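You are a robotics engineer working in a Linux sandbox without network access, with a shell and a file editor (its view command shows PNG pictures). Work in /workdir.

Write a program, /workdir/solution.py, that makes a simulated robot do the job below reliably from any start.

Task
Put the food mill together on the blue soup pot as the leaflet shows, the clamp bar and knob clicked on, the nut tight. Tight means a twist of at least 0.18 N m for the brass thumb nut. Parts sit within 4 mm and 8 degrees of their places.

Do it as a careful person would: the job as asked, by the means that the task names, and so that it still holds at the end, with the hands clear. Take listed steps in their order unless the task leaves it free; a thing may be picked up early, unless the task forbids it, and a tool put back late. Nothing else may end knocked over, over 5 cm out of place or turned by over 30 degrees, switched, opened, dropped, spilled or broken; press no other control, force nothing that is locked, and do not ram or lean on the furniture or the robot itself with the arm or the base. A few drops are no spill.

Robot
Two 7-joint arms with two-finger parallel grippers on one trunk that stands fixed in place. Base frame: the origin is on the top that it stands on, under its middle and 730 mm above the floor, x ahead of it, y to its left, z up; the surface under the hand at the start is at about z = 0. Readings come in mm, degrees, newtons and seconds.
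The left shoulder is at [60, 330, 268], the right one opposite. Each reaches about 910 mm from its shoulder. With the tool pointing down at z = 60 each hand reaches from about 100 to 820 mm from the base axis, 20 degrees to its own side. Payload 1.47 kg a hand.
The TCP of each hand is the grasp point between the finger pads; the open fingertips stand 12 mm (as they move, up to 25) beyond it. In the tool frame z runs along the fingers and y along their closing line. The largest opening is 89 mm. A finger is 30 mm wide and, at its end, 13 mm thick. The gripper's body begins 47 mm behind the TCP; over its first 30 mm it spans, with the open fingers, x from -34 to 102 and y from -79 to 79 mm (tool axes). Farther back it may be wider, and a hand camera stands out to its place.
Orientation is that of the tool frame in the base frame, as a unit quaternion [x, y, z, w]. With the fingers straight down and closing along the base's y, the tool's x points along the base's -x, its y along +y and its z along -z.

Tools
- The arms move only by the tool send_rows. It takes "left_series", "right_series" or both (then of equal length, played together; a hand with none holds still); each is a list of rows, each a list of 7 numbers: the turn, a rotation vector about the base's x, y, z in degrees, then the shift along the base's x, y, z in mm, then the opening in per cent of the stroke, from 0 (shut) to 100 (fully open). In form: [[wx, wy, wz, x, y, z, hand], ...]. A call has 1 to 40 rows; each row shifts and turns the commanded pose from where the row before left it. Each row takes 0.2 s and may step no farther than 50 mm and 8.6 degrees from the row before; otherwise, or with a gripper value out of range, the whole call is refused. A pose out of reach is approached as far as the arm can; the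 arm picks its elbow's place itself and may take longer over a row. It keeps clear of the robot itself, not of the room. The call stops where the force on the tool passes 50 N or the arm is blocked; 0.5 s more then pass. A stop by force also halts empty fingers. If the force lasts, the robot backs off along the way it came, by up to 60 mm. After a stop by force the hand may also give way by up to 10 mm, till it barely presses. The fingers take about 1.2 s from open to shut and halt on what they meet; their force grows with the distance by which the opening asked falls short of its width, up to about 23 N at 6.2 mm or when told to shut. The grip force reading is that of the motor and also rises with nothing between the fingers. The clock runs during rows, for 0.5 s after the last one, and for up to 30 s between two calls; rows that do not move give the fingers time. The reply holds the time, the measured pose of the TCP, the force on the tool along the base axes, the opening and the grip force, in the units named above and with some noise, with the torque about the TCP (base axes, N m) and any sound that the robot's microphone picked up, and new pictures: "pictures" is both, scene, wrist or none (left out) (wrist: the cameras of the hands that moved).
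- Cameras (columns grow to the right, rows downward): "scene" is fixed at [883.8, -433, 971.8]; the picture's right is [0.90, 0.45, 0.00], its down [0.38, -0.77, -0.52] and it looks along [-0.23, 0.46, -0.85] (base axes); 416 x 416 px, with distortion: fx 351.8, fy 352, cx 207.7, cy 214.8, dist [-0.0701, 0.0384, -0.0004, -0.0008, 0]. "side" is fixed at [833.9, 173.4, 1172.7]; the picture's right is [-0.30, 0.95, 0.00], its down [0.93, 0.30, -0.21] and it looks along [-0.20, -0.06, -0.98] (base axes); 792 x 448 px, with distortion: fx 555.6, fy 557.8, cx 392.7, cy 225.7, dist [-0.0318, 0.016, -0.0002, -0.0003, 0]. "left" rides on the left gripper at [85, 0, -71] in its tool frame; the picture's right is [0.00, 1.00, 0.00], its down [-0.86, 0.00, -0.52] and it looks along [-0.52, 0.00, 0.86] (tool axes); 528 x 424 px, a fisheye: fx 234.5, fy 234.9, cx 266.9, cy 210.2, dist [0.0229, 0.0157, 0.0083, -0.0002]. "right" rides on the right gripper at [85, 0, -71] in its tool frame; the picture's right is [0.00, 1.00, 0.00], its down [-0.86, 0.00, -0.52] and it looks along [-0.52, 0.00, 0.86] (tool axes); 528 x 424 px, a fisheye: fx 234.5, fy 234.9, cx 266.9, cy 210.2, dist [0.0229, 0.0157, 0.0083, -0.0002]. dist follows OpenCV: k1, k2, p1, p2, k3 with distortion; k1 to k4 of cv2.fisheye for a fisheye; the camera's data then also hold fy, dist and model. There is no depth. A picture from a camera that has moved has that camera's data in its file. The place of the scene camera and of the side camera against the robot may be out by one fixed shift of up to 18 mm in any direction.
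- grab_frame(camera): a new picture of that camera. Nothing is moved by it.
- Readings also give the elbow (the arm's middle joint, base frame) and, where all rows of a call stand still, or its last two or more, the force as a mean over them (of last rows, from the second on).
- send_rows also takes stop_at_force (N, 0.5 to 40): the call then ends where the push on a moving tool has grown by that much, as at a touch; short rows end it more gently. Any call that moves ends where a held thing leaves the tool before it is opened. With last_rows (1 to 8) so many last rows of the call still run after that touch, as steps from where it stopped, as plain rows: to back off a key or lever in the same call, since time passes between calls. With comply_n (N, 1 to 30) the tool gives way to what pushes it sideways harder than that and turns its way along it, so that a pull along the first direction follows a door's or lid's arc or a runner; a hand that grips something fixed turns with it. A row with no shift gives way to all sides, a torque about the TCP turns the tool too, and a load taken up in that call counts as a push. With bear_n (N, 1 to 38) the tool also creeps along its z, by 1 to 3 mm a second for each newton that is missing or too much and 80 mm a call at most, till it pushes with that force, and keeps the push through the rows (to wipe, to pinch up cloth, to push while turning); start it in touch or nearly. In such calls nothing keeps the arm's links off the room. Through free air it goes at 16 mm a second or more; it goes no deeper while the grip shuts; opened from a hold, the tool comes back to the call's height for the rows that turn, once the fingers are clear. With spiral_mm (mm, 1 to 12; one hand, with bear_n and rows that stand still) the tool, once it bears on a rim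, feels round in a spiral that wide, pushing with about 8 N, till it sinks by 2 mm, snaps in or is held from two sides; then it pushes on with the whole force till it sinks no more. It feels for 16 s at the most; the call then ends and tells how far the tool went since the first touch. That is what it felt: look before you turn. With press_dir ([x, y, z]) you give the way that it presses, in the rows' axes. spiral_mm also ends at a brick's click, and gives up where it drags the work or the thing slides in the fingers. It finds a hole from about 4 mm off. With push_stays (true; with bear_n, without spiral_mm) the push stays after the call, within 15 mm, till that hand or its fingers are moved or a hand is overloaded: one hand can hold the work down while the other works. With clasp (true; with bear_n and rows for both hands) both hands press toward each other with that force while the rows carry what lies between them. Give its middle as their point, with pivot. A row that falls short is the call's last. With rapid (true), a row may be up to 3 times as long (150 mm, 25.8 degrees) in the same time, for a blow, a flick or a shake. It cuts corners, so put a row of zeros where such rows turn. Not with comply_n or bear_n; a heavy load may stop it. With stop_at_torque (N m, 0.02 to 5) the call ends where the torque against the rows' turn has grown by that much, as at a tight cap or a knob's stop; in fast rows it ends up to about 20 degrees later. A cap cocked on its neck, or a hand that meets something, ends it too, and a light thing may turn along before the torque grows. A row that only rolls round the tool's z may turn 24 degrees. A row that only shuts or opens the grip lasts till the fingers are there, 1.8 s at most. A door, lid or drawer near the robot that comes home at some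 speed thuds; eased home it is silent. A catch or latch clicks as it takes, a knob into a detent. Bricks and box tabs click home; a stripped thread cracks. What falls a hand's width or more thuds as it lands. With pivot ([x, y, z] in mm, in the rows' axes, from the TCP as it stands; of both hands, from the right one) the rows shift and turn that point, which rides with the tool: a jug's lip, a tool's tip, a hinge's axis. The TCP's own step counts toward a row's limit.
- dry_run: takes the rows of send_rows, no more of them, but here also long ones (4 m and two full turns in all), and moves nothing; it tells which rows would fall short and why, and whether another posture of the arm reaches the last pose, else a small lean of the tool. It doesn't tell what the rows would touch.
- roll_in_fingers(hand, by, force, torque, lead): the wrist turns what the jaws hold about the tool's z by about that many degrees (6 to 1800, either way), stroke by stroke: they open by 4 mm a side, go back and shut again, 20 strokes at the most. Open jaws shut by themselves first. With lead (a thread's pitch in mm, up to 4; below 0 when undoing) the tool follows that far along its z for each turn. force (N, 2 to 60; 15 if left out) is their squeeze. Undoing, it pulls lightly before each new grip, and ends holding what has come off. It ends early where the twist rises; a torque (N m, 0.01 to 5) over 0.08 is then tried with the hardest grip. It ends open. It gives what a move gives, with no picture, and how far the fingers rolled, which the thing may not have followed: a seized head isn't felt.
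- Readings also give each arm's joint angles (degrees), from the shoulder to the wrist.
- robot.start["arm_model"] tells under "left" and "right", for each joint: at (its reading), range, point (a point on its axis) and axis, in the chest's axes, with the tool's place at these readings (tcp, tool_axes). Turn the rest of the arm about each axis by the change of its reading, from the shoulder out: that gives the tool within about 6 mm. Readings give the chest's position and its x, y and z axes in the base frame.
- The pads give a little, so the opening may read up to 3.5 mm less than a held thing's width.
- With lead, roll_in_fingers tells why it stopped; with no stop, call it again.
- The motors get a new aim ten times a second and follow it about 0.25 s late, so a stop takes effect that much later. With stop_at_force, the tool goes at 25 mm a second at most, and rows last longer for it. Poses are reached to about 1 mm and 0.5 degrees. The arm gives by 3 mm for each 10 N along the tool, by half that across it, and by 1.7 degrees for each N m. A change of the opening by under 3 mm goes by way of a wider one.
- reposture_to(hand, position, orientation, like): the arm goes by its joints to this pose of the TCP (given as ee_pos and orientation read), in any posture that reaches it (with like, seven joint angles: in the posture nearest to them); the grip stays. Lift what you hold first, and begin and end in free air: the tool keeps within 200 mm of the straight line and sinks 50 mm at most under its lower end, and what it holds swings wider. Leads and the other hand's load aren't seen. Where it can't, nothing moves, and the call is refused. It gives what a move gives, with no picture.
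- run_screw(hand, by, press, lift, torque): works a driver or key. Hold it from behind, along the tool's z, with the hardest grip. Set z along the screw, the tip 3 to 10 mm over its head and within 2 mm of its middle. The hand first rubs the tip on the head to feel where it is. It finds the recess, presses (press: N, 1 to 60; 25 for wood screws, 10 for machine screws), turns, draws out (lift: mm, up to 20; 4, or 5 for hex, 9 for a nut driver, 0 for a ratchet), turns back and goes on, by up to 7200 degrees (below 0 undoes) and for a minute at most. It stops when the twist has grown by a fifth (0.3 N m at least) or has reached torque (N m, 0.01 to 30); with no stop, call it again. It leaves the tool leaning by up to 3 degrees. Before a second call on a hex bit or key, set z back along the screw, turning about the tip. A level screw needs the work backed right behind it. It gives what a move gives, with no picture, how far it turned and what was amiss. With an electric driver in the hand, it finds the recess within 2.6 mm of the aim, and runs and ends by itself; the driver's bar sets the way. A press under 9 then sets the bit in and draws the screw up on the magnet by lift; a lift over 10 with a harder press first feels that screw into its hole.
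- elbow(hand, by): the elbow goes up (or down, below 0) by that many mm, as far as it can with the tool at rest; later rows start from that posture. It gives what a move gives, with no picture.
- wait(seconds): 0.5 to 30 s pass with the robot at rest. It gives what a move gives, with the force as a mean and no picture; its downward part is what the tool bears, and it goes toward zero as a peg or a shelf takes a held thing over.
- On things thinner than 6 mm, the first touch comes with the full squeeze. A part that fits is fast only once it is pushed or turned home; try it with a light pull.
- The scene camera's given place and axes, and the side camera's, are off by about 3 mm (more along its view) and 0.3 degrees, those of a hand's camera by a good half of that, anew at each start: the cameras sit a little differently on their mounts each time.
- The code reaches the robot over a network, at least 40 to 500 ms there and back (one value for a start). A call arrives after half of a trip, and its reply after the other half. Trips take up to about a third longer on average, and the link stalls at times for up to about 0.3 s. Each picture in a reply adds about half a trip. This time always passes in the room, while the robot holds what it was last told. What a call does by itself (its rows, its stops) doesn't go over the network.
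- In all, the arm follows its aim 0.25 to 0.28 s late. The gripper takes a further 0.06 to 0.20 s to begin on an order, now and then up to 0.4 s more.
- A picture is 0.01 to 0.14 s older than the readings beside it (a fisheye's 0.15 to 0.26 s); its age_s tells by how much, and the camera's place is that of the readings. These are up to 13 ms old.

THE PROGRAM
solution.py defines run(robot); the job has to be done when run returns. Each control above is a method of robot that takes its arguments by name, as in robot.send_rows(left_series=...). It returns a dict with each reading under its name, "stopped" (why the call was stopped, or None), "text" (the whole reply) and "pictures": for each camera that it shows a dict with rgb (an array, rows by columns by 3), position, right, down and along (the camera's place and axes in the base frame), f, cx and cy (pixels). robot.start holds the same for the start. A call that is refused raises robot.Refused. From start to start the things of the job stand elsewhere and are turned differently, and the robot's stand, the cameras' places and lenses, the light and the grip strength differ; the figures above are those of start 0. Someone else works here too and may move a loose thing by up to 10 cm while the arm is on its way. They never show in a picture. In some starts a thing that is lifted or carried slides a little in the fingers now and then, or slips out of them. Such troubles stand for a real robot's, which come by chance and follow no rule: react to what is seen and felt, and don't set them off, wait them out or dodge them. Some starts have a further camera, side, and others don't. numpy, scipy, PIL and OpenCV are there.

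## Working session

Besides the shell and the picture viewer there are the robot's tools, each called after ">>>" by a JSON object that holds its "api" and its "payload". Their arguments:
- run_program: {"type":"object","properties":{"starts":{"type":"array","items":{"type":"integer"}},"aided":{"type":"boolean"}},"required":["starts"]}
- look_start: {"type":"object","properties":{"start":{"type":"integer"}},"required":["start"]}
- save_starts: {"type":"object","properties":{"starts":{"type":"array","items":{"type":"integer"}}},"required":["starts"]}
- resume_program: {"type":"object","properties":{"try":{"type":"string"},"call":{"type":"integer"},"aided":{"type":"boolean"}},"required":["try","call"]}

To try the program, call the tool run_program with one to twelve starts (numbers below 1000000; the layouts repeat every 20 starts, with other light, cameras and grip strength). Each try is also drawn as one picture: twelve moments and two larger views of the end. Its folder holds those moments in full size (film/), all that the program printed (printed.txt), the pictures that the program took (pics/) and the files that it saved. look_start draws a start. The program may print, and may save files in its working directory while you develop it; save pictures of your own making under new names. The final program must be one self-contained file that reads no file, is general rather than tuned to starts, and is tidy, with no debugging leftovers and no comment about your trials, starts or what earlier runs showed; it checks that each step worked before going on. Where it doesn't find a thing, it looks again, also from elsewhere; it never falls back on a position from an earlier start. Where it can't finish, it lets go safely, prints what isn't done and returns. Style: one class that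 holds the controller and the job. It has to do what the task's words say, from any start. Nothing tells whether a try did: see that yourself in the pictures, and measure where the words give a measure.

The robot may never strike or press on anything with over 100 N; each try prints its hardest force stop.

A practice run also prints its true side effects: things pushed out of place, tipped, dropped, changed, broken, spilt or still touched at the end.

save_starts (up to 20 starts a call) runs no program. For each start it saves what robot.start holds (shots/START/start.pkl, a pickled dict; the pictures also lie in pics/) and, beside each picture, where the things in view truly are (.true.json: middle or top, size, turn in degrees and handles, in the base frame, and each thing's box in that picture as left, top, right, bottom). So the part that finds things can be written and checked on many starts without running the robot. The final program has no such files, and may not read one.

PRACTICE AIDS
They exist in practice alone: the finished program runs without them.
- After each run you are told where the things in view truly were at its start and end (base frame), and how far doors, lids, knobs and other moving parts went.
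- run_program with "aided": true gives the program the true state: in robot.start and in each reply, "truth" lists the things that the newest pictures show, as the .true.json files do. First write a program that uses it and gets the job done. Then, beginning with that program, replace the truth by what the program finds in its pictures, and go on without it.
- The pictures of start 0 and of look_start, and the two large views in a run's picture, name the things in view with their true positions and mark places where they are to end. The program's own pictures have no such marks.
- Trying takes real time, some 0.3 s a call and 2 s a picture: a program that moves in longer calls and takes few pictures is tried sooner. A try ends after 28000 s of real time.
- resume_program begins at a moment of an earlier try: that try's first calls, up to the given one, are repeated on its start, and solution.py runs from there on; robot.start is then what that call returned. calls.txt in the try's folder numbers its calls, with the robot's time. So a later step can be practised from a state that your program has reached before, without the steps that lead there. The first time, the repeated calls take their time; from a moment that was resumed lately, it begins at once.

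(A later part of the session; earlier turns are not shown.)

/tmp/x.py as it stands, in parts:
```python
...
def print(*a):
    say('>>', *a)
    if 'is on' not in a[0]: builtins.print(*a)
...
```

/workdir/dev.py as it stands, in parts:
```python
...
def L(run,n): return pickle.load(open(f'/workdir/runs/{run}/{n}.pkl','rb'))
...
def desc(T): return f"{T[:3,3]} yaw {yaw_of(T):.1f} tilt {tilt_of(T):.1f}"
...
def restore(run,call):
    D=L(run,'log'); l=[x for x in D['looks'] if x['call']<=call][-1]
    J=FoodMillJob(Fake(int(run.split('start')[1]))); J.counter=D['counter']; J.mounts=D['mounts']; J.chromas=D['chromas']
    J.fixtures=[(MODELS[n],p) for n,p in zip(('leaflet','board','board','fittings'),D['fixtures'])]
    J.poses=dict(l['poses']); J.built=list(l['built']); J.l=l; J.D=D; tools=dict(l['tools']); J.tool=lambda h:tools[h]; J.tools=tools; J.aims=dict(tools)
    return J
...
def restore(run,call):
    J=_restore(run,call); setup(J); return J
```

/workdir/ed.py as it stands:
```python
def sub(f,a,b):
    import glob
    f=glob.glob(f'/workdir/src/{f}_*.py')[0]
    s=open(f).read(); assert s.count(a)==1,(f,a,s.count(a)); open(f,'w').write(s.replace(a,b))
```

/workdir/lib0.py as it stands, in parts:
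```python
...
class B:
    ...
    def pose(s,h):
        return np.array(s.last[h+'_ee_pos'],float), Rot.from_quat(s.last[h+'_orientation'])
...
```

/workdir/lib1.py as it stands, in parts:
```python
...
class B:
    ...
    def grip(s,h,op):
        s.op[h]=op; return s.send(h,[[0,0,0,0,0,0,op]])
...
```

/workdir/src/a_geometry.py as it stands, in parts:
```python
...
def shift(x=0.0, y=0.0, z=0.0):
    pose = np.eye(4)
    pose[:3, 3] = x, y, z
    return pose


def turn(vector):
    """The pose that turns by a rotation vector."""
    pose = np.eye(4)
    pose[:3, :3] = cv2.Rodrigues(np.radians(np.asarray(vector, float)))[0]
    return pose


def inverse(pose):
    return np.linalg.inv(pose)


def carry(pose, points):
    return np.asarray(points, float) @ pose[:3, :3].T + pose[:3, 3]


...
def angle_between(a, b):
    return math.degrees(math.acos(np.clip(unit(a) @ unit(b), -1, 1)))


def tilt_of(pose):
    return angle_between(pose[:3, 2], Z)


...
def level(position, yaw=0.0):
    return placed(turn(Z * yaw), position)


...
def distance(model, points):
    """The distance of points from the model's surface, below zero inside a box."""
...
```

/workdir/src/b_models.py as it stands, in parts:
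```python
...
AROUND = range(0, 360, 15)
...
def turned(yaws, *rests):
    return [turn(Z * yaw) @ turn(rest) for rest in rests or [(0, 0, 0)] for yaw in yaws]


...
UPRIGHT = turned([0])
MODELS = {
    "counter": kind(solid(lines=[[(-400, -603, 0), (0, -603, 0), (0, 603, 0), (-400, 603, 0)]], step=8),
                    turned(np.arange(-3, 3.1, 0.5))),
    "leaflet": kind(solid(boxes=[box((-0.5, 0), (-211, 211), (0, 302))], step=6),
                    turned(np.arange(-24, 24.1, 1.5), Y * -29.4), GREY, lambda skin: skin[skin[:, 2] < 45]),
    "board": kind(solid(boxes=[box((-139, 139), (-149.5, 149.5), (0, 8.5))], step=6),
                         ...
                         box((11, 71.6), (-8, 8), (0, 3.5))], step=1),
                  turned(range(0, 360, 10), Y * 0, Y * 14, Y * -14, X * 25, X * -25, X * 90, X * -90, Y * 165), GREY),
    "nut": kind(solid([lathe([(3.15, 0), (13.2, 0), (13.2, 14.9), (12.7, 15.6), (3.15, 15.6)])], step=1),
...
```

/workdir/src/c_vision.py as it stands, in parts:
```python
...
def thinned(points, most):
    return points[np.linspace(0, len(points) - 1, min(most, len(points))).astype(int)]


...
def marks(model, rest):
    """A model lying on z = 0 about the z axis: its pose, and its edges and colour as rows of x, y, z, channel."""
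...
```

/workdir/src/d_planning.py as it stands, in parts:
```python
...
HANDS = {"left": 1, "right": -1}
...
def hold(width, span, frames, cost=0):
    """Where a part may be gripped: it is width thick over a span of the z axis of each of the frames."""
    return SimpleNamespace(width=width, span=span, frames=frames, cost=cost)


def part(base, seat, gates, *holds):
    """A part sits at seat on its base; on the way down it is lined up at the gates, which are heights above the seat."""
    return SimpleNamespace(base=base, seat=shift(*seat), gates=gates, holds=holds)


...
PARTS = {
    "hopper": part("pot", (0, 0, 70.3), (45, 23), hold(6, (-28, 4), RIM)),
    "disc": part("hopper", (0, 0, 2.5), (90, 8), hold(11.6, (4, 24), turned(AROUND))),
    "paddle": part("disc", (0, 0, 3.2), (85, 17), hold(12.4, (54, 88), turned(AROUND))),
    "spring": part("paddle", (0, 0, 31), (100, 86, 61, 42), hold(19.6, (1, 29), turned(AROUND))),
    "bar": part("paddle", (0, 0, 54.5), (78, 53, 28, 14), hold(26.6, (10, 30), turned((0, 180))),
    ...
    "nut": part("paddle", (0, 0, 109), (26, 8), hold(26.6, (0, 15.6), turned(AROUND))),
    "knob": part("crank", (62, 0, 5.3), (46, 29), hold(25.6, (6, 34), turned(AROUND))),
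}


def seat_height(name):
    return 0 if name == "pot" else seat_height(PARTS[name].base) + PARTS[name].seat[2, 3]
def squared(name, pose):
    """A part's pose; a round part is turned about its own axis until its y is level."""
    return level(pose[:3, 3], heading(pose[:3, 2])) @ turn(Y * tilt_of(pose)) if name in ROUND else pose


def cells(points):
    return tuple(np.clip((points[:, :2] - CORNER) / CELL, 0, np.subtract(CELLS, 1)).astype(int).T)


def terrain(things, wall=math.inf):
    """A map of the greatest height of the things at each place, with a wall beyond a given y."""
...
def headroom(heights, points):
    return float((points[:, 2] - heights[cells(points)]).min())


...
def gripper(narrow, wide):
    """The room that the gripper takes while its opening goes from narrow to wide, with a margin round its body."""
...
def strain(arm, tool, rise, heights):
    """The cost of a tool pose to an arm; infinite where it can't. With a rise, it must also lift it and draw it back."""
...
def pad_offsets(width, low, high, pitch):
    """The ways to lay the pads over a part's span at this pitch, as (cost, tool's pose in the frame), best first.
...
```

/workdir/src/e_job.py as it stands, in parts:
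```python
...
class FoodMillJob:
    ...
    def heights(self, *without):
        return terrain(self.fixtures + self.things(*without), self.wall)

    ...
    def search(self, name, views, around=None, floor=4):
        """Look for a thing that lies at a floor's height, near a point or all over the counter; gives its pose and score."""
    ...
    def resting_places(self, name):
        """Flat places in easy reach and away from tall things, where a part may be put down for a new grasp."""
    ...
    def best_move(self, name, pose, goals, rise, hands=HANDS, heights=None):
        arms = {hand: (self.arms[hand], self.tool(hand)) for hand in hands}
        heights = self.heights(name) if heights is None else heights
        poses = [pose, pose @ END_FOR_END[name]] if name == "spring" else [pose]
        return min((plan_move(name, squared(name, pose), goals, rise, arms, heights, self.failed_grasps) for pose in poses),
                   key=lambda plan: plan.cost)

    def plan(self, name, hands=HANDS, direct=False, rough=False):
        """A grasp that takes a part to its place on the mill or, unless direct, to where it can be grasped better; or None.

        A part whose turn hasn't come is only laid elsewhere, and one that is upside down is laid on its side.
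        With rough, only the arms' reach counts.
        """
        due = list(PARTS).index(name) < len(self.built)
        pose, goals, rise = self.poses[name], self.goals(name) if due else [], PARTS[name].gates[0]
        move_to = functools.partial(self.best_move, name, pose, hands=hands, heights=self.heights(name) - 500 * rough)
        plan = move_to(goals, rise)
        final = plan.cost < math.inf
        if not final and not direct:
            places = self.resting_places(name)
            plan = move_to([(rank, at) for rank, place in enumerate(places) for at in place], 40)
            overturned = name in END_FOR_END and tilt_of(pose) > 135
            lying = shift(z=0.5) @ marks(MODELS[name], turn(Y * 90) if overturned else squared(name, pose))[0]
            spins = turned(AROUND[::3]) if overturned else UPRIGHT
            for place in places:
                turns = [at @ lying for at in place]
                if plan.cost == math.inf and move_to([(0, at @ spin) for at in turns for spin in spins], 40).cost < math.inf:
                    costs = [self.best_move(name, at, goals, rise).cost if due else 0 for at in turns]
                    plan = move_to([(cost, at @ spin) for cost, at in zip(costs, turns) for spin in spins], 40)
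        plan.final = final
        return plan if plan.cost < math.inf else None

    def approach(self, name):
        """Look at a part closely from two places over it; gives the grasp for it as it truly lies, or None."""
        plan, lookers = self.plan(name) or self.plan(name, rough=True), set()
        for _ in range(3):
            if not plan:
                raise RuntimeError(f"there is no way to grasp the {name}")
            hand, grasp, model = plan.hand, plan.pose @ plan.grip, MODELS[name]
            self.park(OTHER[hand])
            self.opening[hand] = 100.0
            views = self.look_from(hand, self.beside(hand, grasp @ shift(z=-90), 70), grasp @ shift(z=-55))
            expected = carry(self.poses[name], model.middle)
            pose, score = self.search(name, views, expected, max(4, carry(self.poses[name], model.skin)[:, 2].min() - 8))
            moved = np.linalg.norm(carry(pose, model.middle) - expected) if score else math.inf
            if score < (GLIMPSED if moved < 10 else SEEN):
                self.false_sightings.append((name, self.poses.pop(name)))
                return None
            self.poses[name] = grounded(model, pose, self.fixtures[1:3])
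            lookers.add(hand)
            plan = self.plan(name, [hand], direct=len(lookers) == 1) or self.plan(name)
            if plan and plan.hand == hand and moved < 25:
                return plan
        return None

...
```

```bash
cd /workdir; echo == 22; awk '/DROPPED/{f=1} f' runs/037_start22/trace.txt | grep -v -E "steer" | cut -c1-190 | head -40; echo == 39; awk '/DROPPED spring/{f=1} f' runs/037_start39/trace.txt | grep -v -E "steer|track|search (knob|nut|bar|crank)" | cut -c1-190 | head -70
```

```text
== 22
156s #57 DROPPED disc [484.7  24.3 154.9] y-136.5 t0.4
158s #59 >> The disc slipped out of the fingers.
162s #61 set down
187s #75 survey (0,)
187s #75   track True [0.57] [0. 0. 0.] [err [-0.2  0.7 -0.6] y96 t0]
187s #75 search disc 0.69  [494.1  67.5  24.5] y119.9 t179.1 [err [-0.8 -0.6 -1.3] y172 t180]
187s #75 search paddle 0.63  [412.1 339.7   8.2] y58.8 t2.4 [err [-0.3  0.6 -0.5] y59 t2]
187s #75 search bar 0.75  [641.  345.7   1.8] y3.0 t3.6 [err [-0.1  0.4 -3.1] y3 t3]
187s #75 search knob 0.55  [631.  -87.8  -2. ] y-0.1 t8.2 [err [ 1.1  1.3 -2.3] y-161 t0]
187s #75 search nut 0.64  [ 646.5 -459.8    4.7] y-1.0 t31.3 [err [-0.5  0.7 -2.7] y-100 t30]
187s #75 search crank 0.60  [706.3  21.9  -2.5] y-152.5 t0.0 [err [ 0.4 -0.1 -2.7] y-153 t0]
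187s #75 search spring 0.50  [ 646.4 -300.5    7.5] y-171.7 t0.0 [err [-0.6  0.5 -1.5] y-159 t0]
243s #89 survey (0,)
243s #89   track True [0.57] [0. 0. 0.] [err [-0.2  0.7 -0.6] y96 t0]
243s #89 search disc 0.75  [494.2  68.1  26.4] y-46.1 t176.2 [err [-0.5 -0.6  0.6] y172 t180]
243s #89 search paddle 0.63  [412.4 339.8   8.1] y58.9 t2.3 [err [ 0.1  0.7 -0.6] y59 t2]
243s #89 search bar 0.75  [641.3 345.7   2.2] y3.0 t3.4 [err [ 0.2  0.5 -2.7] y3 t3]
243s #89 search knob 0.61  [633.2 -87.   -3.4] y-0.1 t11.3 [err [ 2.4  1.5 -3.8] y-161 t0]
243s #89 search nut 0.65  [ 646.5 -460.7    4.7] y-1.1 t31.2 [err [-0.4 -0.2 -2.6] y-100 t30]
243s #89 search crank 0.58  [705.9  22.1  -1.3] y-152.5 t0.0 [err [ 0.   0.1 -1.5] y-153 t0]
243s #89 search spring 0.48  [ 646.2 -301.3    7.5] y167.4 t0.0 [err [-0.8 -0.3 -1.5] y-159 t0]
296s #101 survey (0,)
296s #101   track True [0.58] [0. 0. 0.] [err [-0.2  0.7 -0.6] y96 t0]
296s #101 search disc 0.72  [494.4  67.8  25.1] y-27.3 t178.2 [err [-0.6 -0.6 -0.7] y172 t180]
296s #101 search paddle 0.62  [412.7 339.8   7.1] y58.9 t2.1 [err [ 0.6  0.8 -1.6] y59 t2]
296s #101 search bar 0.75  [642.1 345.5   2.6] y3.0 t3.3 [err [ 0.9  0.3 -2.3] y3 t3]
296s #101 search knob 0.64  [633.3 -86.3  -4.5] y-0.2 t12.5 [err [ 2.2  2.1 -5. ] y-161 t0]
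296s #101 search nut 0.65  [ 646.9 -460.6    4.5] y-1.1 t31.2 [err [-0.1 -0.1 -2.9] y-100 t30]
296s #101 search crank 0.61  [707.2  21.7  -3.7] y-152.6 t0.0 [err [ 1.3 -0.2 -3.8] y-153 t0]
296s #101 search spring 0.52  [ 646.7 -301.3    7.5] y137.2 t0.0 [err [-0.3 -0.3 -1.5] y-159 t0]
296s #101 >> Stopped: there is no way to grasp the disc. Not done: putting the disc on, putting the paddle on, putting the spring on, putting the bar on, putting the crank on, putting the nu
335s #106 END ['pot', 'hopper'] cpu 334 elbow-wall 189 j1 9.8 steps 12
== 39
317s #149 DROPPED spring [547.9  38.1 206.1] y105.6 t0.3
318s #151 >> The spring slipped out of the fingers.
322s #153 set down
340s #164 survey (0,)
340s #164 search spring 0.44  [ 666.7 -375.1    5.3] y2.2 t66.5 [err [ 128.4 -390.6  -91.7] y-21 t94]
376s #179 search spring 0.50  [ 668.3 -375.7    2.5] y2.3 t61.9 [err [ 129.5 -391.2  -93.5] y-21 t94]
376s #179 search spring 0.44 76 [ 669.  -376.4    1.3] y3.0 t60.6 [err [ 130.1 -391.5  -94.3] y-21 t94]
376s #179 search spring 0.46 92 [555.   30.7 101.1] y-101.8 t88.5 [err [-0.   0.1 -1.5] y-21 t94]
376s #179 search spring 0.44 144 [ 669.  -376.4    1.3] y3.0 t60.6 [err [ 130.1 -391.5  -94.3] y-21 t94]
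420s #196 search spring 0.07  [ 683.3 -382.4    8.9] y136.9 t90.0 [err [ 120.4 -388.1  -94.1] y-21 t94]
420s #196 APPROACH spring None
440s #206 survey (0,)
440s #206 search spring 0.44  [ 667.1 -375.6    5. ] y1.6 t66.9 [err [ 128.9 -391.2  -92.1] y-21 t94]
479s #223 search spring 0.49  [ 668.9 -376.5    1.9] y1.0 t61.9 [err [ 130.2 -392.4  -94. ] y-21 t94]
479s #223 search spring 0.48 76 [ 670.6 -376.9   -0.4] y0.5 t59.1 [err [ 131.5 -393.1  -95.7] y-21 t94]
479s #223 search spring 0.48 92 [ 670.6 -376.9   -0.4] y0.5 t59.1 [err [ 131.5 -393.1  -95.7] y-21 t94]
479s #223 search spring 0.48 144 [ 670.6 -376.9   -0.4] y0.5 t59.1 [err [ 131.5 -393.1  -95.7] y-21 t94]
526s #237 search spring 0.13  [ 671.2 -375.1    0.4] y-0.8 t61.1 [err [ 132.3 -391.9  -95.4] y-21 t94]
526s #237 APPROACH spring None
543s #247 survey (0,)
543s #247 search spring 0.26  [ 741.4 -431.8   14.3] y-97.8 t84.5 [err [ 187.4 -462.6  -87.2] y-21 t94]
579s #262 search spring 0.28  [ 747.2 -445.6    8.9] y-101.6 t90.0 [err [ 192.1 -476.3  -94.1] y-21 t94]
579s #262 search spring 0.43 76 [558.2  30.1  94.5] y-110.5 t81.1 [err [ 1.4  0.1 -6.2] y-21 t94]
579s #262 search spring 0.49 92 [557.1  30.6  95.6] y-107.4 t77.4 [err [ 1.3  0.5 -4.1] y-21 t94]
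579s #262 search spring 0.49 144 [557.1  30.6  95.7] y-107.4 t77.2 [err [ 1.3  0.5 -4. ] y-21 t94]
634s #279 search spring 0.00 78.7506229740736 False 
634s #279 APPROACH spring None
657s #291 survey (0,)
657s #291 search spring 0.19  [ 719.6 -393.9    8.9] y-89.9 t90.0 [err [ 167.6 -424.9  -94.1] y-21 t94]
695s #306 search spring 0.16  [399.1   8.9   8.9] y-153.6 t90.0 [err [-166.3  -13.8  -94.1] y-21 t94]
695s #306 search spring 0.40 76 [557.4  29.9  96.2] y-104.2 t89.5 [err [ 1.7 -0.6 -6.7] y-21 t94]
695s #306 search spring 0.50 92 [549.1   1.5 101.5] y79.3 t86.7 [err [-0.1  0.2 -0.6] y-21 t94]
695s #306 search spring 0.49 144 [549.2   1.5 101.5] y79.5 t86.6 [err [-0.1  0.2 -0.6] y-21 t94]
736s #314 search spring 0.00 84.193706355601 False 
736s #314 APPROACH spring None
759s #329 survey (0,)
759s #329 search spring 0.27  [ 741.9 -430.1   13.9] y-97.9 t83.7 [err [ 187.7 -460.8  -87.5] y-21 t94]
799s #346 search spring 0.31  [402.9  -1.2   8.9] y91.0 t90.0 [err [-149.3   -2.2  -94.1] y-21 t94]
799s #346 search spring 0.24 76 [504.5  34.2  99.4] y-0.1 t7.0 [err [-46.4  16.7  11.3] y-21 t94]
799s #346 search spring 0.39 92 [504.3  72.6  98.2] y-99.3 t89.0 [err [-50.2  41.8  -4.6] y-21 t94]
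799s #346 search spring 0.39 144 [499.   42.8  98.2] y79.4 t86.7 [err [-50.3  41.5  -4. ] y-21 t94]
836s #351 search spring 0.00 80.84429589652483 False 
836s #351 APPROACH spring None
859s #363 survey (0,)
859s #363 search spring 0.26  [ 740.2 -433.    15.4] y-96.9 t85.2 [err [ 186.4 -463.8  -86.4] y-21 t94]
898s #378 search spring 0.27  [ 741.4 -433.8   14.7] y-100.7 t82.2 [err [ 186.5 -464.3  -86.3] y-21 t94]
898s #378 search spring 0.32 76 [ 742.4 -434.1   13.8] y-103.0 t80.1 [err [ 186.9 -464.4  -86.6] y-21 t94]
898s #378 search spring 0.38 92 [504.3  73.   97.9] y-99.6 t88.2 [err [-50.3  42.2  -4.7] y-21 t94]
898s #378 search spring 0.38 144 [504.5  72.9  97.4] y-100.3 t87.5 [err [-50.3  42.2  -4.9] y-21 t94]
953s #395 search spring 0.00 80.04597958557157 False 
953s #395 APPROACH spring None
976s #407 survey (0,)
976s #407 search spring 0.34  [617.6  47.5   8.9] y57.2 t90.0 [err [ 73.7  44.1 -94.1] y-21 t94]
1011s #422 search spring 0.26  [617.   47.5   8.9] y57.4 t90.0 [err [ 73.1  44.1 -94.1] y-21 t94]
1011s #422 search spring 0.27 76 [505.8  81.6  70.5] y-0.1 t3.4 [err [-45.4  65.9 -17.5] y-21 t94]
1011s #422 search spring 0.34 92 [514.   74.3  92.4] y173.5 t77.8 [err [-52.5  60.3  -7.4] y-21 t94]
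1011s #422 search spring 0.35 144 [513.9  74.2  91.6] y172.6 t76.9 [err [-52.6  60.4  -8. ] y-21 t94]
1065s #438 search spring 0.00 74.65214487212671 False 
1065s #438 APPROACH spring None
1087s #451 survey (0,)
1087s #451 search spring 0.27  [ 743.2 -431.8   13.9] y-107.0 t82.7 [err [ 186.8 -462.   -87.2] y-21 t94]
1128s #466 search spring 0.27  [ 744.1 -430.7   13.2] y-106.2 t82.5 [err [ 188.  -461.   -87.8] y-21 t94]
1128s #466 search spring 0.27 76 [ 744.1 -430.7   13.2] y-106.2 t82.5 [err [ 188.  -461.   -87.8] y-21 t94]
1128s #466 search spring 0.33 92 [513.4  72.2  92. ] y171.5 t77.2 [err [-53.   58.6  -7.7] y-21 t94]
1128s #466 search spring 0.34 144 [513.2  72.   91.1] y170.9 t76.3 [err [-53.2  58.7  -8.4] y-21 t94]
1182s #482 search spring 0.00 74.16050192345796 False 
1182s #482 APPROACH spring None
1202s #493 survey (0,)
1202s #493 search spring 0.29  [624.7  61.5  -1. ] y-149.5 t0.0 [err [ 72.7  45.5 -89. ] y-21 t94]
1243s #508 search spring 0.50  [404.6  24.6   8.9] y-89.4 t90.0 [err [-147.2   -6.4  -94.1] y-21 t94]
```

```bash
cd /workdir && echo == 26; awk '/DROPPED/{f=1} f' runs/037_start26/trace.txt | grep -v -E "steer|track|search (knob|nut|paddle|spring)|blade|measure paddle" | cut -c1-190 | head -150
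```

```text
== 26
140s #57 DROPPED disc [516.9 110.9 134.9] y-159.6 t0.1
142s #59 >> The disc slipped out of the fingers.
145s #61 set down
168s #75 survey (0,)
168s #75 search disc 0.79  [495.8 140.7   7.8] y-0.1 t0.0 [err [-0.2  0.7 -1.4] y91 t0]
168s #75 search bar 0.77  [579.6 258.7   6.4] y88.3 t0.0 [err [ 0.6  0.7 -3.5] y88 t0]
168s #75 search crank 0.56  [518.8   6.8   3. ] y74.3 t0.0 [err [-0.  -1.   2.8] y75 t0]
196s #82 search disc 0.74  [496.  139.9   8.8] y-30.1 t0.0 [err [-0.  -0.1 -0.3] y91 t0]
196s #82 APPROACH disc right final=True cost 6.9 w11.6 gap 27.6 grip [ 0. -0. 29.] pitch 0 goalyaw 165 j [ 46  41   1  80  -1  58 -47]
207s #89   grip True moved(tool) [0.5 0.3 0.4] [-0.2  0.1  0.3] [0.74, 0.73, 0.73, 0.74] gap 12.2 [err [-0.7  0.3 -0.4] y91 t0]
207s #89 pick_up True gap 12.2
216s #94   grip True moved(tool) [-0.   0.1  0.2] [-0.3 -0.2  0. ] [0.68, 0.68, 0.6, 0.68] gap 12.2 [err [-0.4 -0.1 -0.4] y86 t1]
216s #94   measure hopper True [0.57] [669.2 -30.8  70.4] y-150.3 t0.1 [err [-0.2  0.1  0.8] y-150 t0]
223s #98     guarded False left [-0.  -0.2  4.6] F [-0.9, 0.1, 0.3] part [669.3 -30.9  73.5] y164.8 t0.4
223s #98 lower True [669.3 -30.9  73.5] y164.8 t0.4 aim [669.2 -30.8  72.8] y165.0 t0.1
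231s #104 SITS disc True [0.56, 0.56] [669.3 -32.5  73.4] y164.8 t1.9 off [ 0.2 -1.4  0.6] [err [-0.1 -0.6 -0.7] y85 t0]
231s #104 >> The disc is on.
245s #113 APPROACH paddle left final=True cost 5.8 w12.4 gap 28.4 grip [ 1.2  0.7 78.9] pitch 10 goalyaw 120 j [ 16 -20 -32 149  -1  47 -89]
257s #120   grip True moved(tool) [-0.3  0.2  0.1] [-0.1 -0.4  0.1] [0.68, 0.68, 0.21, 0.68] gap 12.9 [err [-0.1  0.4 -0.8] y76 t0]
257s #120 pick_up True gap 12.9
268s #126   grip True moved(tool) [ 0.1 -0.1 -0.1] [ 0.2 -0.  -0.1] [0.61, 0.61, 0.27, 0.19] gap 12.9 [err [-0.3  0.2  0.2] y120 t2]
268s #126   measure disc True [0.36] [669.6 -32.5  73.4] y165.4 t0.1 [err [ 0.6 -0.5 -0.8] y85 t0]
276s #130     guarded False left [0.3 0.1 4. ] F [0.9, -1.3, 0.0] part [669.8 -32.4  76. ] y120.0 t0.0
276s #130 lower True [669.8 -32.4  76. ] y120.0 t0.0 aim [669.6 -32.5  76. ] y120.2 t0.1
284s #136 SITS paddle True [0.6, 0.6] [669.2 -31.6  76.6] y119.8 t0.3 off [-1.3  1.2  0.6] [err [0.4 0.3 1. ] y120 t0]
284s #136 >> The paddle is on.
307s #146 APPROACH spring right final=True cost 8.3 w19.6 gap 35.6 grip [ 2.7  0.  30.4] pitch 10 goalyaw -150 j [ 25   6  -4 138  16  30 -65]
321s #153   grip True moved(tool) [ 0.  -0.5 -0.2] [-0.   0.   0.3] [0.47, 0.44, 0.43, 0.39] gap 20.1 [err [ 0.2 -0.  -0.7] y62 t0]
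321s #153 pick_up True gap 20.1
330s #158   grip True moved(tool) [-0.  -0.1  0.2] [-0. -0.  0.] [0.43, 0.39, 0.54, 0.41] gap 20.1 [err [-0.2  0.1 -1.2] y21 t0]
343s #166 lower True [669.7 -31.5 114.4] y-150.0 t0.5 aim [669.5 -31.6 119. ] y-150.0 t0.6
351s #172 SITS spring True [0.52, 0.5] [667.9 -32.  107.9] y-150.0 t0.7 off [-1.3 -0.4  0.9] [err [-1.  -0.2 -1.1] y28 t0]
351s #172 >> The spring is on.
367s #181 search bar 0.74  [579.5 258.9   7.9] y88.4 t0.0 [err [ 0.5  0.9 -1.9] y88 t0]
367s #181 APPROACH bar left final=True cost 10.1 w26.6 gap 42.6 grip [-5.1  0.  34. ] pitch 20 goalyaw 30 j [ 28  25 -11 109 -18  54 -63]
374s #184     guarded True left [0.7 2.4 0.7] F [0.2, 0.9, -0.2] None
379s #188    ! stopped in row 1 (left hand): the held thing left the tool; the commanded pose is now the measured one
379s #188   grip False moved(tool) [0. 0. 0.] [-0.  0. -0.] [0.23, 0.27, 0.15, 0.21] gap 0.1 [err [ 3.4  1.4 23.6] y88 t0]
382s #190 pick_up False gap 42.5
396s #198 search bar 0.71  [573.3 257.4   8.4] y87.9 t0.0 [err [ 0.3 -0.6 -1.5] y88 t0]
396s #198 APPROACH bar left final=True cost 10.2 w26.6 gap 42.6 grip [ 5.1 -0.  34. ] pitch 20 goalyaw -150 j [ 23  24 -27 112  38  55  61]
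408s #205   grip True moved(tool) [-0.3  0.1 -0.1] [-0.3 -0.3  0.1] [0.75, 0.54, 0.31, 0.54] gap 26.6 [err [-0.1 -0.1 -1. ] y88 t0]
408s #205 pick_up True gap 26.6
410s #206 DROPPED bar [581.8 234.   58.1] y65.1 t10.1
412s #208 >> The bar slipped out of the fingers.
415s #210 set down
434s #223 survey (0,)
434s #223 search bar 0.76  [578.  247.8   7.7] y77.6 t0.0 [err [ 0.   0.8 -2.1] y78 t0]
434s #223 search crank 0.53  [519.    6.9  -0.6] y74.2 t0.0 [err [ 0.2 -0.9 -0.8] y75 t0]
461s #233 search bar 0.81  [578.  247.2   8.3] y77.5 t0.0 [err [ 0.   0.2 -1.6] y78 t0]
461s #233 APPROACH bar left final=True cost 10.6 w26.6 gap 42.6 grip [ 5.1  0.  34. ] pitch 20 goalyaw -150 j [  11   24  -13  109   30   56 -123]
472s #240   grip True moved(tool) [-0. -1.  0.] [ 0.1 -0.6 -0.2] [0.82, 0.8, 0.82, 0.82] gap 26.5 [err [-0.7 -0.3 -0.5] y78 t0]
472s #240 pick_up True gap 26.5
475s #241    ! stopped in row 8 (left hand): the held thing left the tool; the commanded pose is now the measured one
476s #242 >> The bar slipped out of the fingers.
479s #244 set down
495s #254 survey (0,)
495s #254 search bar 0.66  [569.4 223.9  18.9] y-96.9 t89.6 [err [ 0.4  0.6 -3. ] y83 t90]
495s #254 search crank 0.57  [518.9   6.5   0.4] y74.4 t0.0 [err [ 0.1 -1.3  0.3] y75 t0]
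535s #262 search bar 0.65  [568.8 223.9  21.1] y-96.6 t93.0 [err [-0.2  0.7 -1.7] y83 t90]
535s #262 APPROACH bar right final=False cost 67.4 w26.6 gap 35.6 grip [ 5.2 19.3 33.5] pitch 90 goalyaw -142 j [47 49 -2 71 14 48 45]
563s #269   grip True moved(tool) [ 0.3 -0.3  2.6] [-1.1 -1.2 -0.8] [0.69, 0.69, 0.42, 0.69] gap 26.7 [err [-0.3  0.5 -1.6] y85 t90]
563s #269 pick_up True gap 26.7
573s #274   grip True moved(tool) [-0.  -0.5  0.1] [-0.2 -0.  -0.2] [0.69, 0.69, 0.69, 0.7] gap 26.7 [err [ 0.4  0.9 -1.3] y39 t91]
577s #276     guarded False left [0.7 0.5 9.3] F [-0.4, -1.1, 0.5] part [ 530.3 -371.3   21.7] y-141.3 t93.2
580s #278 set down
601s #282 search bar 0.69  [ 530.1 -371.2   21.1] y-140.4 t93.3 [err [-0.4  0.5 -1.8] y39 t90]
601s #282 APPROACH bar right final=False cost 61.9 w26.6 gap 42.6 grip [ 0.  19.9 33.5] pitch 90 goalyaw -140 j [ 23   7 -24 134   0  37  51]
629s #289    ! stopped in row 1 (right hand): the held thing left the tool; the commanded pose is now the measured one
629s #289   grip False moved(tool) [0. 0. 0.] [-0.  0. -0.] [0.19, 0.13, 0.15, 0.31] gap 0.0 [err [  9.6 -11.5  21.1] y42 t0]
632s #291 pick_up False gap 41.9
664s #299 search bar 0.70  [ 511.4 -347.5    8.3] y41.8 t0.0 [err [ 0.4 -0.5 -1.5] y42 t0]
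664s #299 APPROACH bar right final=True cost 7.8 w26.6 gap 42.6 grip [-2.3  0.  33.2] pitch 10 goalyaw 30 j [   7    6   -7  134   -3   38 -127]
677s #305     guarded True left [-0.7  0.1 -2.7] F [-0.5, 1.2, 0.3] None
681s #309   grip True moved(tool) [-0.3  0.8  0.6] [-0.9 -0.1  0.1] [0.81, 0.81, 0.8, 0.8] gap 26.5 [err [-0.1  0.4 -1.4] y42 t0]
681s #309 pick_up True gap 26.5
692s #315   grip True moved(tool) [0.1 0.  0. ] [ 0.2  0.2 -0. ] [0.82, 0.82, 0.82, 0.81] gap 26.5 [err [-0.5 -0.2 -1.7] y30 t1]
705s #325    ! heard: snap
705s #325     guarded False left [-0.1  0.8  2.9] F [-1.9, -0.5, -1.1] part [669.8 -29.5 129.9] y29.7 t0.4
705s #325 lower True [669.8 -29.5 129.9] y29.7 t0.4 aim [669.8 -30.1 131. ] y29.9 t0.0
714s #331 SITS bar True [0.74, 0.74] [669.4 -29.2 129.8] y29.8 t0.6 off [ 0.3  0.7 -0.7] [err [ 0.5 -0.3 -2.1] y30 t0]
714s #331 >> The bar is on.
730s #341 search crank 0.61  [519.    7.9  -0.6] y74.6 t0.0 [err [ 0.1  0.1 -0.8] y75 t0]
730s #341 APPROACH crank left final=True cost 12.9 w7.6 gap 23.6 grip [62.  -0.  28.9] pitch 0 goalyaw 120 j [ 28  20   2 108  -1  52 -62]
747s #349   grip True moved(tool) [-2.1 -1.7 13. ] [ 2.2 -5.4 -0.4] [0.29, 0.44, 0.23, 0.29] gap 7.5 [err [ 0.4 -0.8 10.1] y74 t5]
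747s #349 pick_up True gap 7.5
751s #351    ! heard: thud
751s #351 DROPPED crank [608.6 -60.8 193.5] y112.0 t1.4
752s #353 >> The crank slipped out of the fingers.
756s #355 set down
770s #365 survey (0,)
770s #365 search crank 0.42  [460.2 -60.4  10.9] y69.5 t91.0 [err [-6.3 -1.7  6.4] y75 t168]
807s #381 search crank 0.40  [461.  -57.6  12.8] y73.6 t92.4 [err [-5.7  1.2  6. ] y75 t168]
807s #381 search crank 0.40 76 [461.  -57.6  12.8] y73.6 t92.4 [err [-5.7  1.2  6. ] y75 t168]
807s #381 search crank 0.40 92 [461.  -57.6  12.8] y73.6 t92.4 [err [-5.7  1.2  6. ] y75 t168]
807s #381 search crank 0.40 144 [461.  -57.6  12.8] y73.6 t92.4 [err [-5.7  1.2  6. ] y75 t168]
853s #392 search crank 0.32  [458.9 -61.    6.4] y66.8 t84.7 [err [-7.5 -2.8  5.3] y75 t168]
853s #392 APPROACH crank left final=True cost 24.8 w7.6 gap 23.6 grip [70.8 -8.8 27. ] pitch 66 goalyaw 120 j [ 29  15   8 124   8  38  16]
871s #401 pick_up False gap 23.3
883s #409 search crank 0.35  [455.  -68.4  12.6] y54.6 t94.4 [err [-2.3  0.   4.1] y70 t168]
883s #409 APPROACH crank None
910s #423 survey (0,)
910s #423 search crank 0.43  [ 210.3 -254.8   11.8] y-9.5 t79.8 [err [-219.4 -210.3    6.6] y70 t168]
942s #439 search crank 0.36  [ 211.7 -258.4   16.1] y-8.6 t90.5 [err [-218.  -213.4    7.9] y70 t168]
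942s #439 search crank 0.36 76 [ 211.7 -258.4   16.1] y-8.6 t90.5 [err [-218.  -213.4    7.9] y70 t168]
942s #439 search crank 0.36 92 [ 211.7 -258.4   16.1] y-8.6 t90.5 [err [-218.  -213.4    7.9] y70 t168]
942s #439 search crank 0.36 144 [ 211.7 -258.4   16.1] y-8.6 t90.5 [err [-218.  -213.4    7.9] y70 t168]
987s #455 search crank 0.31  [ 129.1 -300.2    3.3] y-91.8 t18.8 [err [-338.8 -292.8   13.8] y70 t168]
987s #455 APPROACH crank None
1010s #468 survey (0,)
1010s #468 search crank 0.33  [ 218.4 -255.9   11.8] y-6.1 t82.4 [err [-211.9 -209.5    5.8] y70 t168]
1048s #484 search crank 0.35  [726.   56.6  14.6] y-166.8 t89.0 [err [238.2  69.9   7.3] y70 t168]
1048s #484 search crank 0.33 76 [726.   56.   15.1] y-167.8 t91.1 [err [237.8  69.8   7.2] y70 t168]
1048s #484 search crank 0.33 92 [726.   56.   15.1] y-167.8 t91.1 [err [237.8  69.8   7.2] y70 t168]
1048s #484 search crank 0.33 144 [726.   56.   15.1] y-167.8 t91.1 [err [237.8  69.8   7.2] y70 t168]
1090s #498 search crank 0.42  [726.3 -32.8  15.2] y89.3 t92.0 [err [280.6  31.7   7.8] y70 t168]
1115s #513 survey (0,)
1115s #513 search crank 0.45  [ 201.4 -254.    11.5] y-8.8 t79.9 [err [-228.4 -209.3    5.9] y70 t168]
1147s #529 search crank 0.38  [725.4  58.5  15.5] y-160.9 t87.8 [err [239.2  69.9   7.5] y70 t168]
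1147s #529 search crank 0.30 76 [ 198.1 -253.7    9.6] y-8.6 t77.5 [err [-231.2 -210.6    2.9] y70 t168]
1147s #529 search crank 0.30 92 [ 198.1 -253.7    9.6] y-8.6 t77.5 [err [-231.2 -210.6    2.9] y70 t168]
1147s #529 search crank 0.30 144 [ 198.1 -253.7    9.6] y-8.6 t77.5 [err [-231.2 -210.6    2.9] y70 t168]
1187s #541 search crank 0.32  [ 119.  -299.    11.6] y-79.3 t36.0 [err [-345.6 -295.7   14.8] y70 t168]
1187s #541 APPROACH crank None
1206s #552 survey (0,)
1206s #552 search crank 0.30  [ 179.3 -248.7    8.7] y-178.9 t80.6 [err [-311.8 -197.3    5.8] y70 t168]
1245s #569 search crank 0.36  [ 732.4 -102.5   14. ] y-90.2 t72.2 [err [284.5 -97.8  10.6] y70 t168]
1245s #569 search crank 0.37 76 [ 732.1 -102.5   15.2] y-89.9 t70.6 [err [284.1 -97.8  12. ] y70 t168]
1245s #569 search crank 0.37 92 [ 731.9 -102.5   15.7] y-89.6 t70.4 [err [284.  -97.8  12.5] y70 t168]
1245s #569 search crank 0.37 144 [ 731.9 -102.5   15.9] y-89.4 t70.4 [err [283.9 -97.8  12.6] y70 t168]
1287s #581 search crank 0.38  [742.9  10.4   6.1] y-86.2 t73.3 [err [267.4  15.1   4. ] y70 t168]
1311s #592 survey (0,)
1311s #592 search crank 0.37  [346.  143.7  17.3] y-177.8 t94.7 [err [-147.1  191.7    7.6] y70 t168]
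1349s #608 search crank 0.42  [674.  -94.6  15.1] y2.3 t96.5 [err [242.5 -73.9   6.1] y70 t168]
1349s #608 search crank 0.42 76 [673.7 -94.5  14.9] y3.2 t97.2 [err [242.2 -73.9   6.3] y70 t168]
1349s #608 search crank 0.42 92 [673.6 -94.4  15. ] y3.4 t97.4 [err [242.  -73.9   6.5] y70 t168]
1349s #608 search crank 0.42 144 [673.5 -94.4  15.2] y3.3 t97.4 [err [242.  -73.9   6.6] y70 t168]
1383s #618 search crank 0.33  [ 738.3 -177.1    8.5] y-89.3 t81.2 [err [ 290.9 -172.5    2.3] y70 t168]
1383s #618 APPROACH crank None
1404s #630 survey (0,)
1404s #630 search crank 0.41  [326.9 143.7  14.5] y-171.2 t97.0 [err [-166.5  191.     6.8] y70 t168]
1436s #646 search crank 0.75  [732.1 -98.9  14.5] y178.4 t83.6 [err [240.  -48.6   7.8] y70 t168]
1436s #646 search crank 0.54 76 [732.7 -98.2  14.2] y-179.3 t82.0 [err [239.9 -49.3   7.7] y70 t168]
1436s #646 search crank 0.54 92 [732.7 -98.2  14.2] y-179.3 t82.0 [err [239.9 -49.3   7.7] y70 t168]
1436s #646 search crank 0.54 144 [732.7 -98.2  14.2] y-179.3 t82.0 [err [239.9 -49.3   7.7] y70 t168]
1479s #656 search crank 0.20  [ 728.  -196.7   15.1] y-162.8 t89.4 [err [ 239.7 -182.7    4.8] y70 t168]
1479s #656 APPROACH crank None
1499s #667 survey (0,)
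1499s #667 search crank 0.24  [132.8 354.2  46.1] y33.6 t169.7 [err [-311.6  367.1   19.7] y70 t168]
1535s #683 search crank 0.34  [731.8  60.3  14.4] y-177.2 t91.9 [err [240.8  78.    6.8] y70 t168]
```

```bash
cd /workdir && cat > t60.py <<'E'
from dev import *
run,call,name='037_start26',262,'bar'
D=L(run,'log'); nxt=[l for l in D['looks'] if l['call']>call and l['load']]
J=restore(run,call); pose=nxt[0]['load']['pose']; J.poses[name]=pose; print(desc(pose), pose[:3,:3])
H=J.heights(name); skin=thinned(MODELS[name].skin,400)
goals=J.goals(name)
for pitch in (90,66,56,45,32,-32,-45,-56,-66,-90):
  for fr in (90,270):
    offs=pad_offsets(26.6,17,30,pitch); frame=turn(Z*fr)
    tool=pose@frame@offs[0][1]
    if tool[2,2]>-0.35: continue
    ok=[]
    for c,o in offs:
        g=frame@o
        d=distance(gripper(35.6,35.6),carry(inverse(g),skin)).min()
        h=headroom(H,carry(pose@g,gripper(30.6,35.6).skin)); hg=max(headroom(H,carry(q@g,gripper(30.6,38.6).skin)) for _,q in goals)
        ok.append((round(c,1),round(d,1),round(h,1),round(hg,1)))
    print(pitch,fr,[round(strain(J.arms[h],tool,60,H),1) for h in HANDS],[[round(strain(J.arms[h],q@frame@offs[0][1],78,H),1) for h in HANDS] for _,q in goals],[tuple(map(float,o)) for o in ok if o[1]>-1][:4])
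E
python3 t60.py
```

```text
[568.84 223.92  23.74] yaw -96.6 tilt 93.0 [[-0.11 -0.05 -0.99]
 [-0.99  0.01  0.11]
 [ 0.    1.   -0.05]]
90 90 [inf, inf] [[inf, inf], [inf, inf]] [(18.6, 2.9, 7.9, -12.7), (18.7, 2.9, 6.4, -12.7), (18.7, 2.9, 4.9, -12.7), (22.7, 2.9, 9.4, -12.7)]
66 90 [inf, np.float64(2.1)] [[inf, inf], [3.2, inf]] [(16.2, 0.9, -3.0, 11.5), (16.3, 0.8, -4.3, 14.7), (16.5, 2.1, -1.6, 15.5), (18.1, 2.2, -0.3, 16.6)]
56 90 [inf, 1.7] [[inf, inf], [2.4, inf]] [(15.2, 1.4, -6.1, 19.8), (15.2, -0.1, -7.3, 15.9), (15.5, 1.5, -4.9, 15.5), (16.9, 2.1, -3.7, 11.1)]
45 90 [inf, inf] [[inf, inf], [2.0, inf]] [(13.6, 0.6, -27.0, 20.7), (13.6, 0.6, -28.0, 21.3), (14.1, 1.3, -26.0, 10.2), (15.2, 0.1, -21.3, 18.3)]
32 90 [inf, inf] [[inf, inf], [1.3, inf]] [(12.0, -0.8, -58.1, 7.8), (12.1, 0.7, -57.4, 14.3), (12.4, 0.2, -52.3, 11.7), (13.2, 2.2, -56.7, 15.5)]
-32 270 [inf, inf] [[inf, inf], [1.8, inf]] [(12.0, -0.8, -11.7, 7.8), (12.1, 0.7, -10.9, 14.3), (12.4, 0.2, -5.8, 11.7), (13.2, 2.2, -10.2, 15.5)]
-45 270 [inf, inf] [[inf, inf], [2.0, inf]] [(13.6, 0.6, -8.8, 20.7), (13.6, 0.6, -9.8, 21.3), (14.1, 1.3, -7.8, 10.2), (15.2, 0.1, -3.1, 18.3)]
-56 270 [inf, 1.7] [[inf, inf], [2.4, inf]] [(15.2, 1.4, -6.1, 19.8), (15.2, -0.1, -7.3, 15.9), (15.5, 1.5, -4.9, 15.5), (16.9, 2.1, -3.7, 11.1)]
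-66 270 [inf, np.float64(2.1)] [[inf, inf], [2.6, inf]] [(16.2, 0.9, -3.0, 11.2), (16.3, 0.8, -4.3, 3.3), (16.5, 2.1, -1.6, 12.2), (18.1, 2.2, -0.3, 14.0)]
-90 270 [0.1, inf] [[inf, inf], [inf, inf]] [(18.6, 2.9, 7.9, -91.3), (18.7, 2.9, 6.4, -91.2), (18.7, 2.9, 4.9, -91.3), (22.7, 2.9, 9.4, -91.3)]
```

```bash
cd /workdir && cat > e27.py <<'E'
from ed import sub
sub('b','X * 90, X * -90, Y * 165)','X * 90, X * -90, Y * -168)')
sub('d','''    "knob": part("crank", (62, 0, 5.3), (46, 29), hold(25.6, (6, 34), turned(AROUND))),
}
''','''    "knob": part("crank", (62, 0, 5.3), (46, 29), hold(25.6, (6, 34), turned(AROUND))),
}
HALFWAY_UP = {"bar": turned([0], X * 24, X * -24, Y * 60, Y * -60), "crank": turned([0], Y * 65),
              "nut": [turn(Y * 90) @ spin for spin in turned(AROUND[::3])]}
''')
import re
s=open('/workdir/src/e_job.py').read()
a=s.index('    def plan(self, name'); b=s.index('    def approach(self')
s=s[:a]+'''    def plan(self, name, hands=HANDS, direct=False, rough=False):
        """A grasp that takes a part to its place on the mill or, unless direct, to where it can be grasped better; or None.

        That is upright if it can be, else halfway up (the bar and the crank tip over onto their feet from there),
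        else as it lies now. A part whose turn hasn't come is only laid elsewhere. With rough, only the arms' reach counts.
        """
        due = list(PARTS).index(name) < len(self.built)
        pose, goals, rise = self.poses[name], self.goals(name) if due else [], PARTS[name].gates[0]
        move_to = functools.partial(self.best_move, name, pose, hands=hands, heights=self.heights(name) - 500 * rough)
        plan = move_to(goals, rise)
        final = plan.cost < math.inf
        if not final and not direct:
            places = self.resting_places(name)
            lying, *halfway = [shift(z=0.5) @ marks(MODELS[name], rest)[0] for rest in [squared(name, pose), *HALFWAY_UP.get(name, ())]]
            for rests in (UPRIGHT, [rest for rest in halfway if tilt_of(rest) < tilt_of(pose) - 45]):
                if plan.cost == math.inf:
                    plan = move_to([(rank, at @ rest) for rank, place in enumerate(places) for at in place for rest in rests], 40)
            for place in places:
                turns = [at @ lying for at in place]
                if plan.cost == math.inf and move_to([(0, at) for at in turns], 40).cost < math.inf:
                    plan = move_to([(self.best_move(name, at, goals, rise).cost if due else 0, at) for at in turns], 40)
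        plan.final = final
        return plan if plan.cost < math.inf else None

'''+s[b:]
open('/workdir/src/e_job.py','w').write(s)
E
python3 e27.py; cat > t61.py <<'E'
from dev import *
from multiprocessing import Pool
def work(a):
    run,name,rest,seed=a
    rng=np.random.default_rng(seed)
    import re
    tr=open(f'runs/{run}/trace.txt').read()
    call=int(re.search(r'#(\d+) APPROACH '+name,tr)[1])
    J=restore(run,call); m=MODELS[name]
    at=carry(J.poses[name],m.middle); floor=terrain(J.fixtures[1:3])[cells(at[None])][0]
    J.poses[name]=level((*at[:2],floor),rng.uniform(0,360))@marks(m,turn(rest))[0]
    out=f'{run} {name} {rest} at {at[:2]}'
    for k in range(4):
        t=time.time(); p=J.plan(name)
        out+=f'\n     {time.time()-t:.0f}s '+('None' if not p else f"{p.hand} {p.final} {p.cost:.1f} w{p.width} p{angle_between(p.grip[:3,2],-Z):.0f} leans {angle_between((p.pose@p.grip)[:3,2],-Z):.0f} {angle_between((p.goal@p.grip)[:3,2],-Z):.0f} -> {desc(p.goal)}")
        if not p or p.final or tilt_of(p.goal)<70: break
        J.poses[name]=p.goal
    print(out,flush=True)
runs=['035_start45','035_start48','035_start50','035_start52','035_start58','036_start11']
jobs=[(r,n,rest,i) for i,r in enumerate(runs) for n,rest in (('crank',Y*-168),('bar',X*180),('bar',X*90))]
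with Pool(2) as P: P.map(work,jobs,1)
E
time python3 t61.py
```

```text
035_start45 bar [180.   0.   0.] at [685.71 375.45]
     3s left False 26.0 w26.6 p124 leans 56 64 -> [ 520.   -326.88   86.94] yaw 90.0 tilt 60.0
035_start45 bar [90.  0.  0.] at [685.71 375.45]
     2s left True 35.2 w26.6 p66 leans 24 66 -> [438.28   6.77 130.5 ] yaw 149.0 tilt 0.2
035_start45 crank [  -0. -168.   -0.] at [458.7  123.96]
     34s None
035_start48 bar [180.   0.   0.] at [699.45 168.5 ]
     2s None
035_start48 bar [90.  0.  0.] at [699.45 168.5 ]
     2s left True 33.7 w26.6 p66 leans 24 66 -> [453.17  94.1  130.5 ] yaw 15.9 tilt 0.1
035_start48 crank [  -0. -168.   -0.] at [688.13 383.5 ]
     36s None
035_start50 bar [180.   0.   0.] at [574.52 373.79]
     10s None
035_start50 bar [90.  0.  0.] at [574.52 373.79]
     1s left True 34.2 w26.6 p66 leans 24 66 -> [629.37 -35.51 130.5 ] yaw 1.0 tilt 0.2
035_start52 crank [  -0. -168.   -0.] at [598.69 159.92]
     9s None
035_start52 bar [180.   0.   0.] at [695.13 200.2 ]
     2s None
035_start50 crank [  -0. -168.   -0.] at [679.23 204.76]
     25s None
035_start52 bar [90.  0.  0.] at [695.13 200.2 ]
     2s None
035_start58 crank [  -0. -168.   -0.] at [694.4 253.7]
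     11s None
035_start58 bar [90.  0.  0.] at [575.01 261.12]
     1s right True 35.2 w26.6 p66 leans 24 66 -> [660.47 -38.47 130.5 ] yaw 44.4 tilt 0.2
035_start58 bar [180.   0.   0.] at [575.01 261.12]
     13s None
036_start11 bar [180.   0.   0.] at [567.24 293.22]
     2s left False 27.4 w26.6 p124 leans 56 64 -> [ 520.   -226.88   86.94] yaw -90.0 tilt 60.0
036_start11 bar [90.  0.  0.] at [567.24 293.22]
     1s right True 36.9 w26.6 p66 leans 24 66 -> [567.22  70.26 130.5 ] yaw 164.8 tilt 0.3
036_start11 crank [  -0. -168.   -0.] at [685.2  386.84]
     21s None
real	1m38.973s
user	2m57.801s
sys	0m0.918s
```

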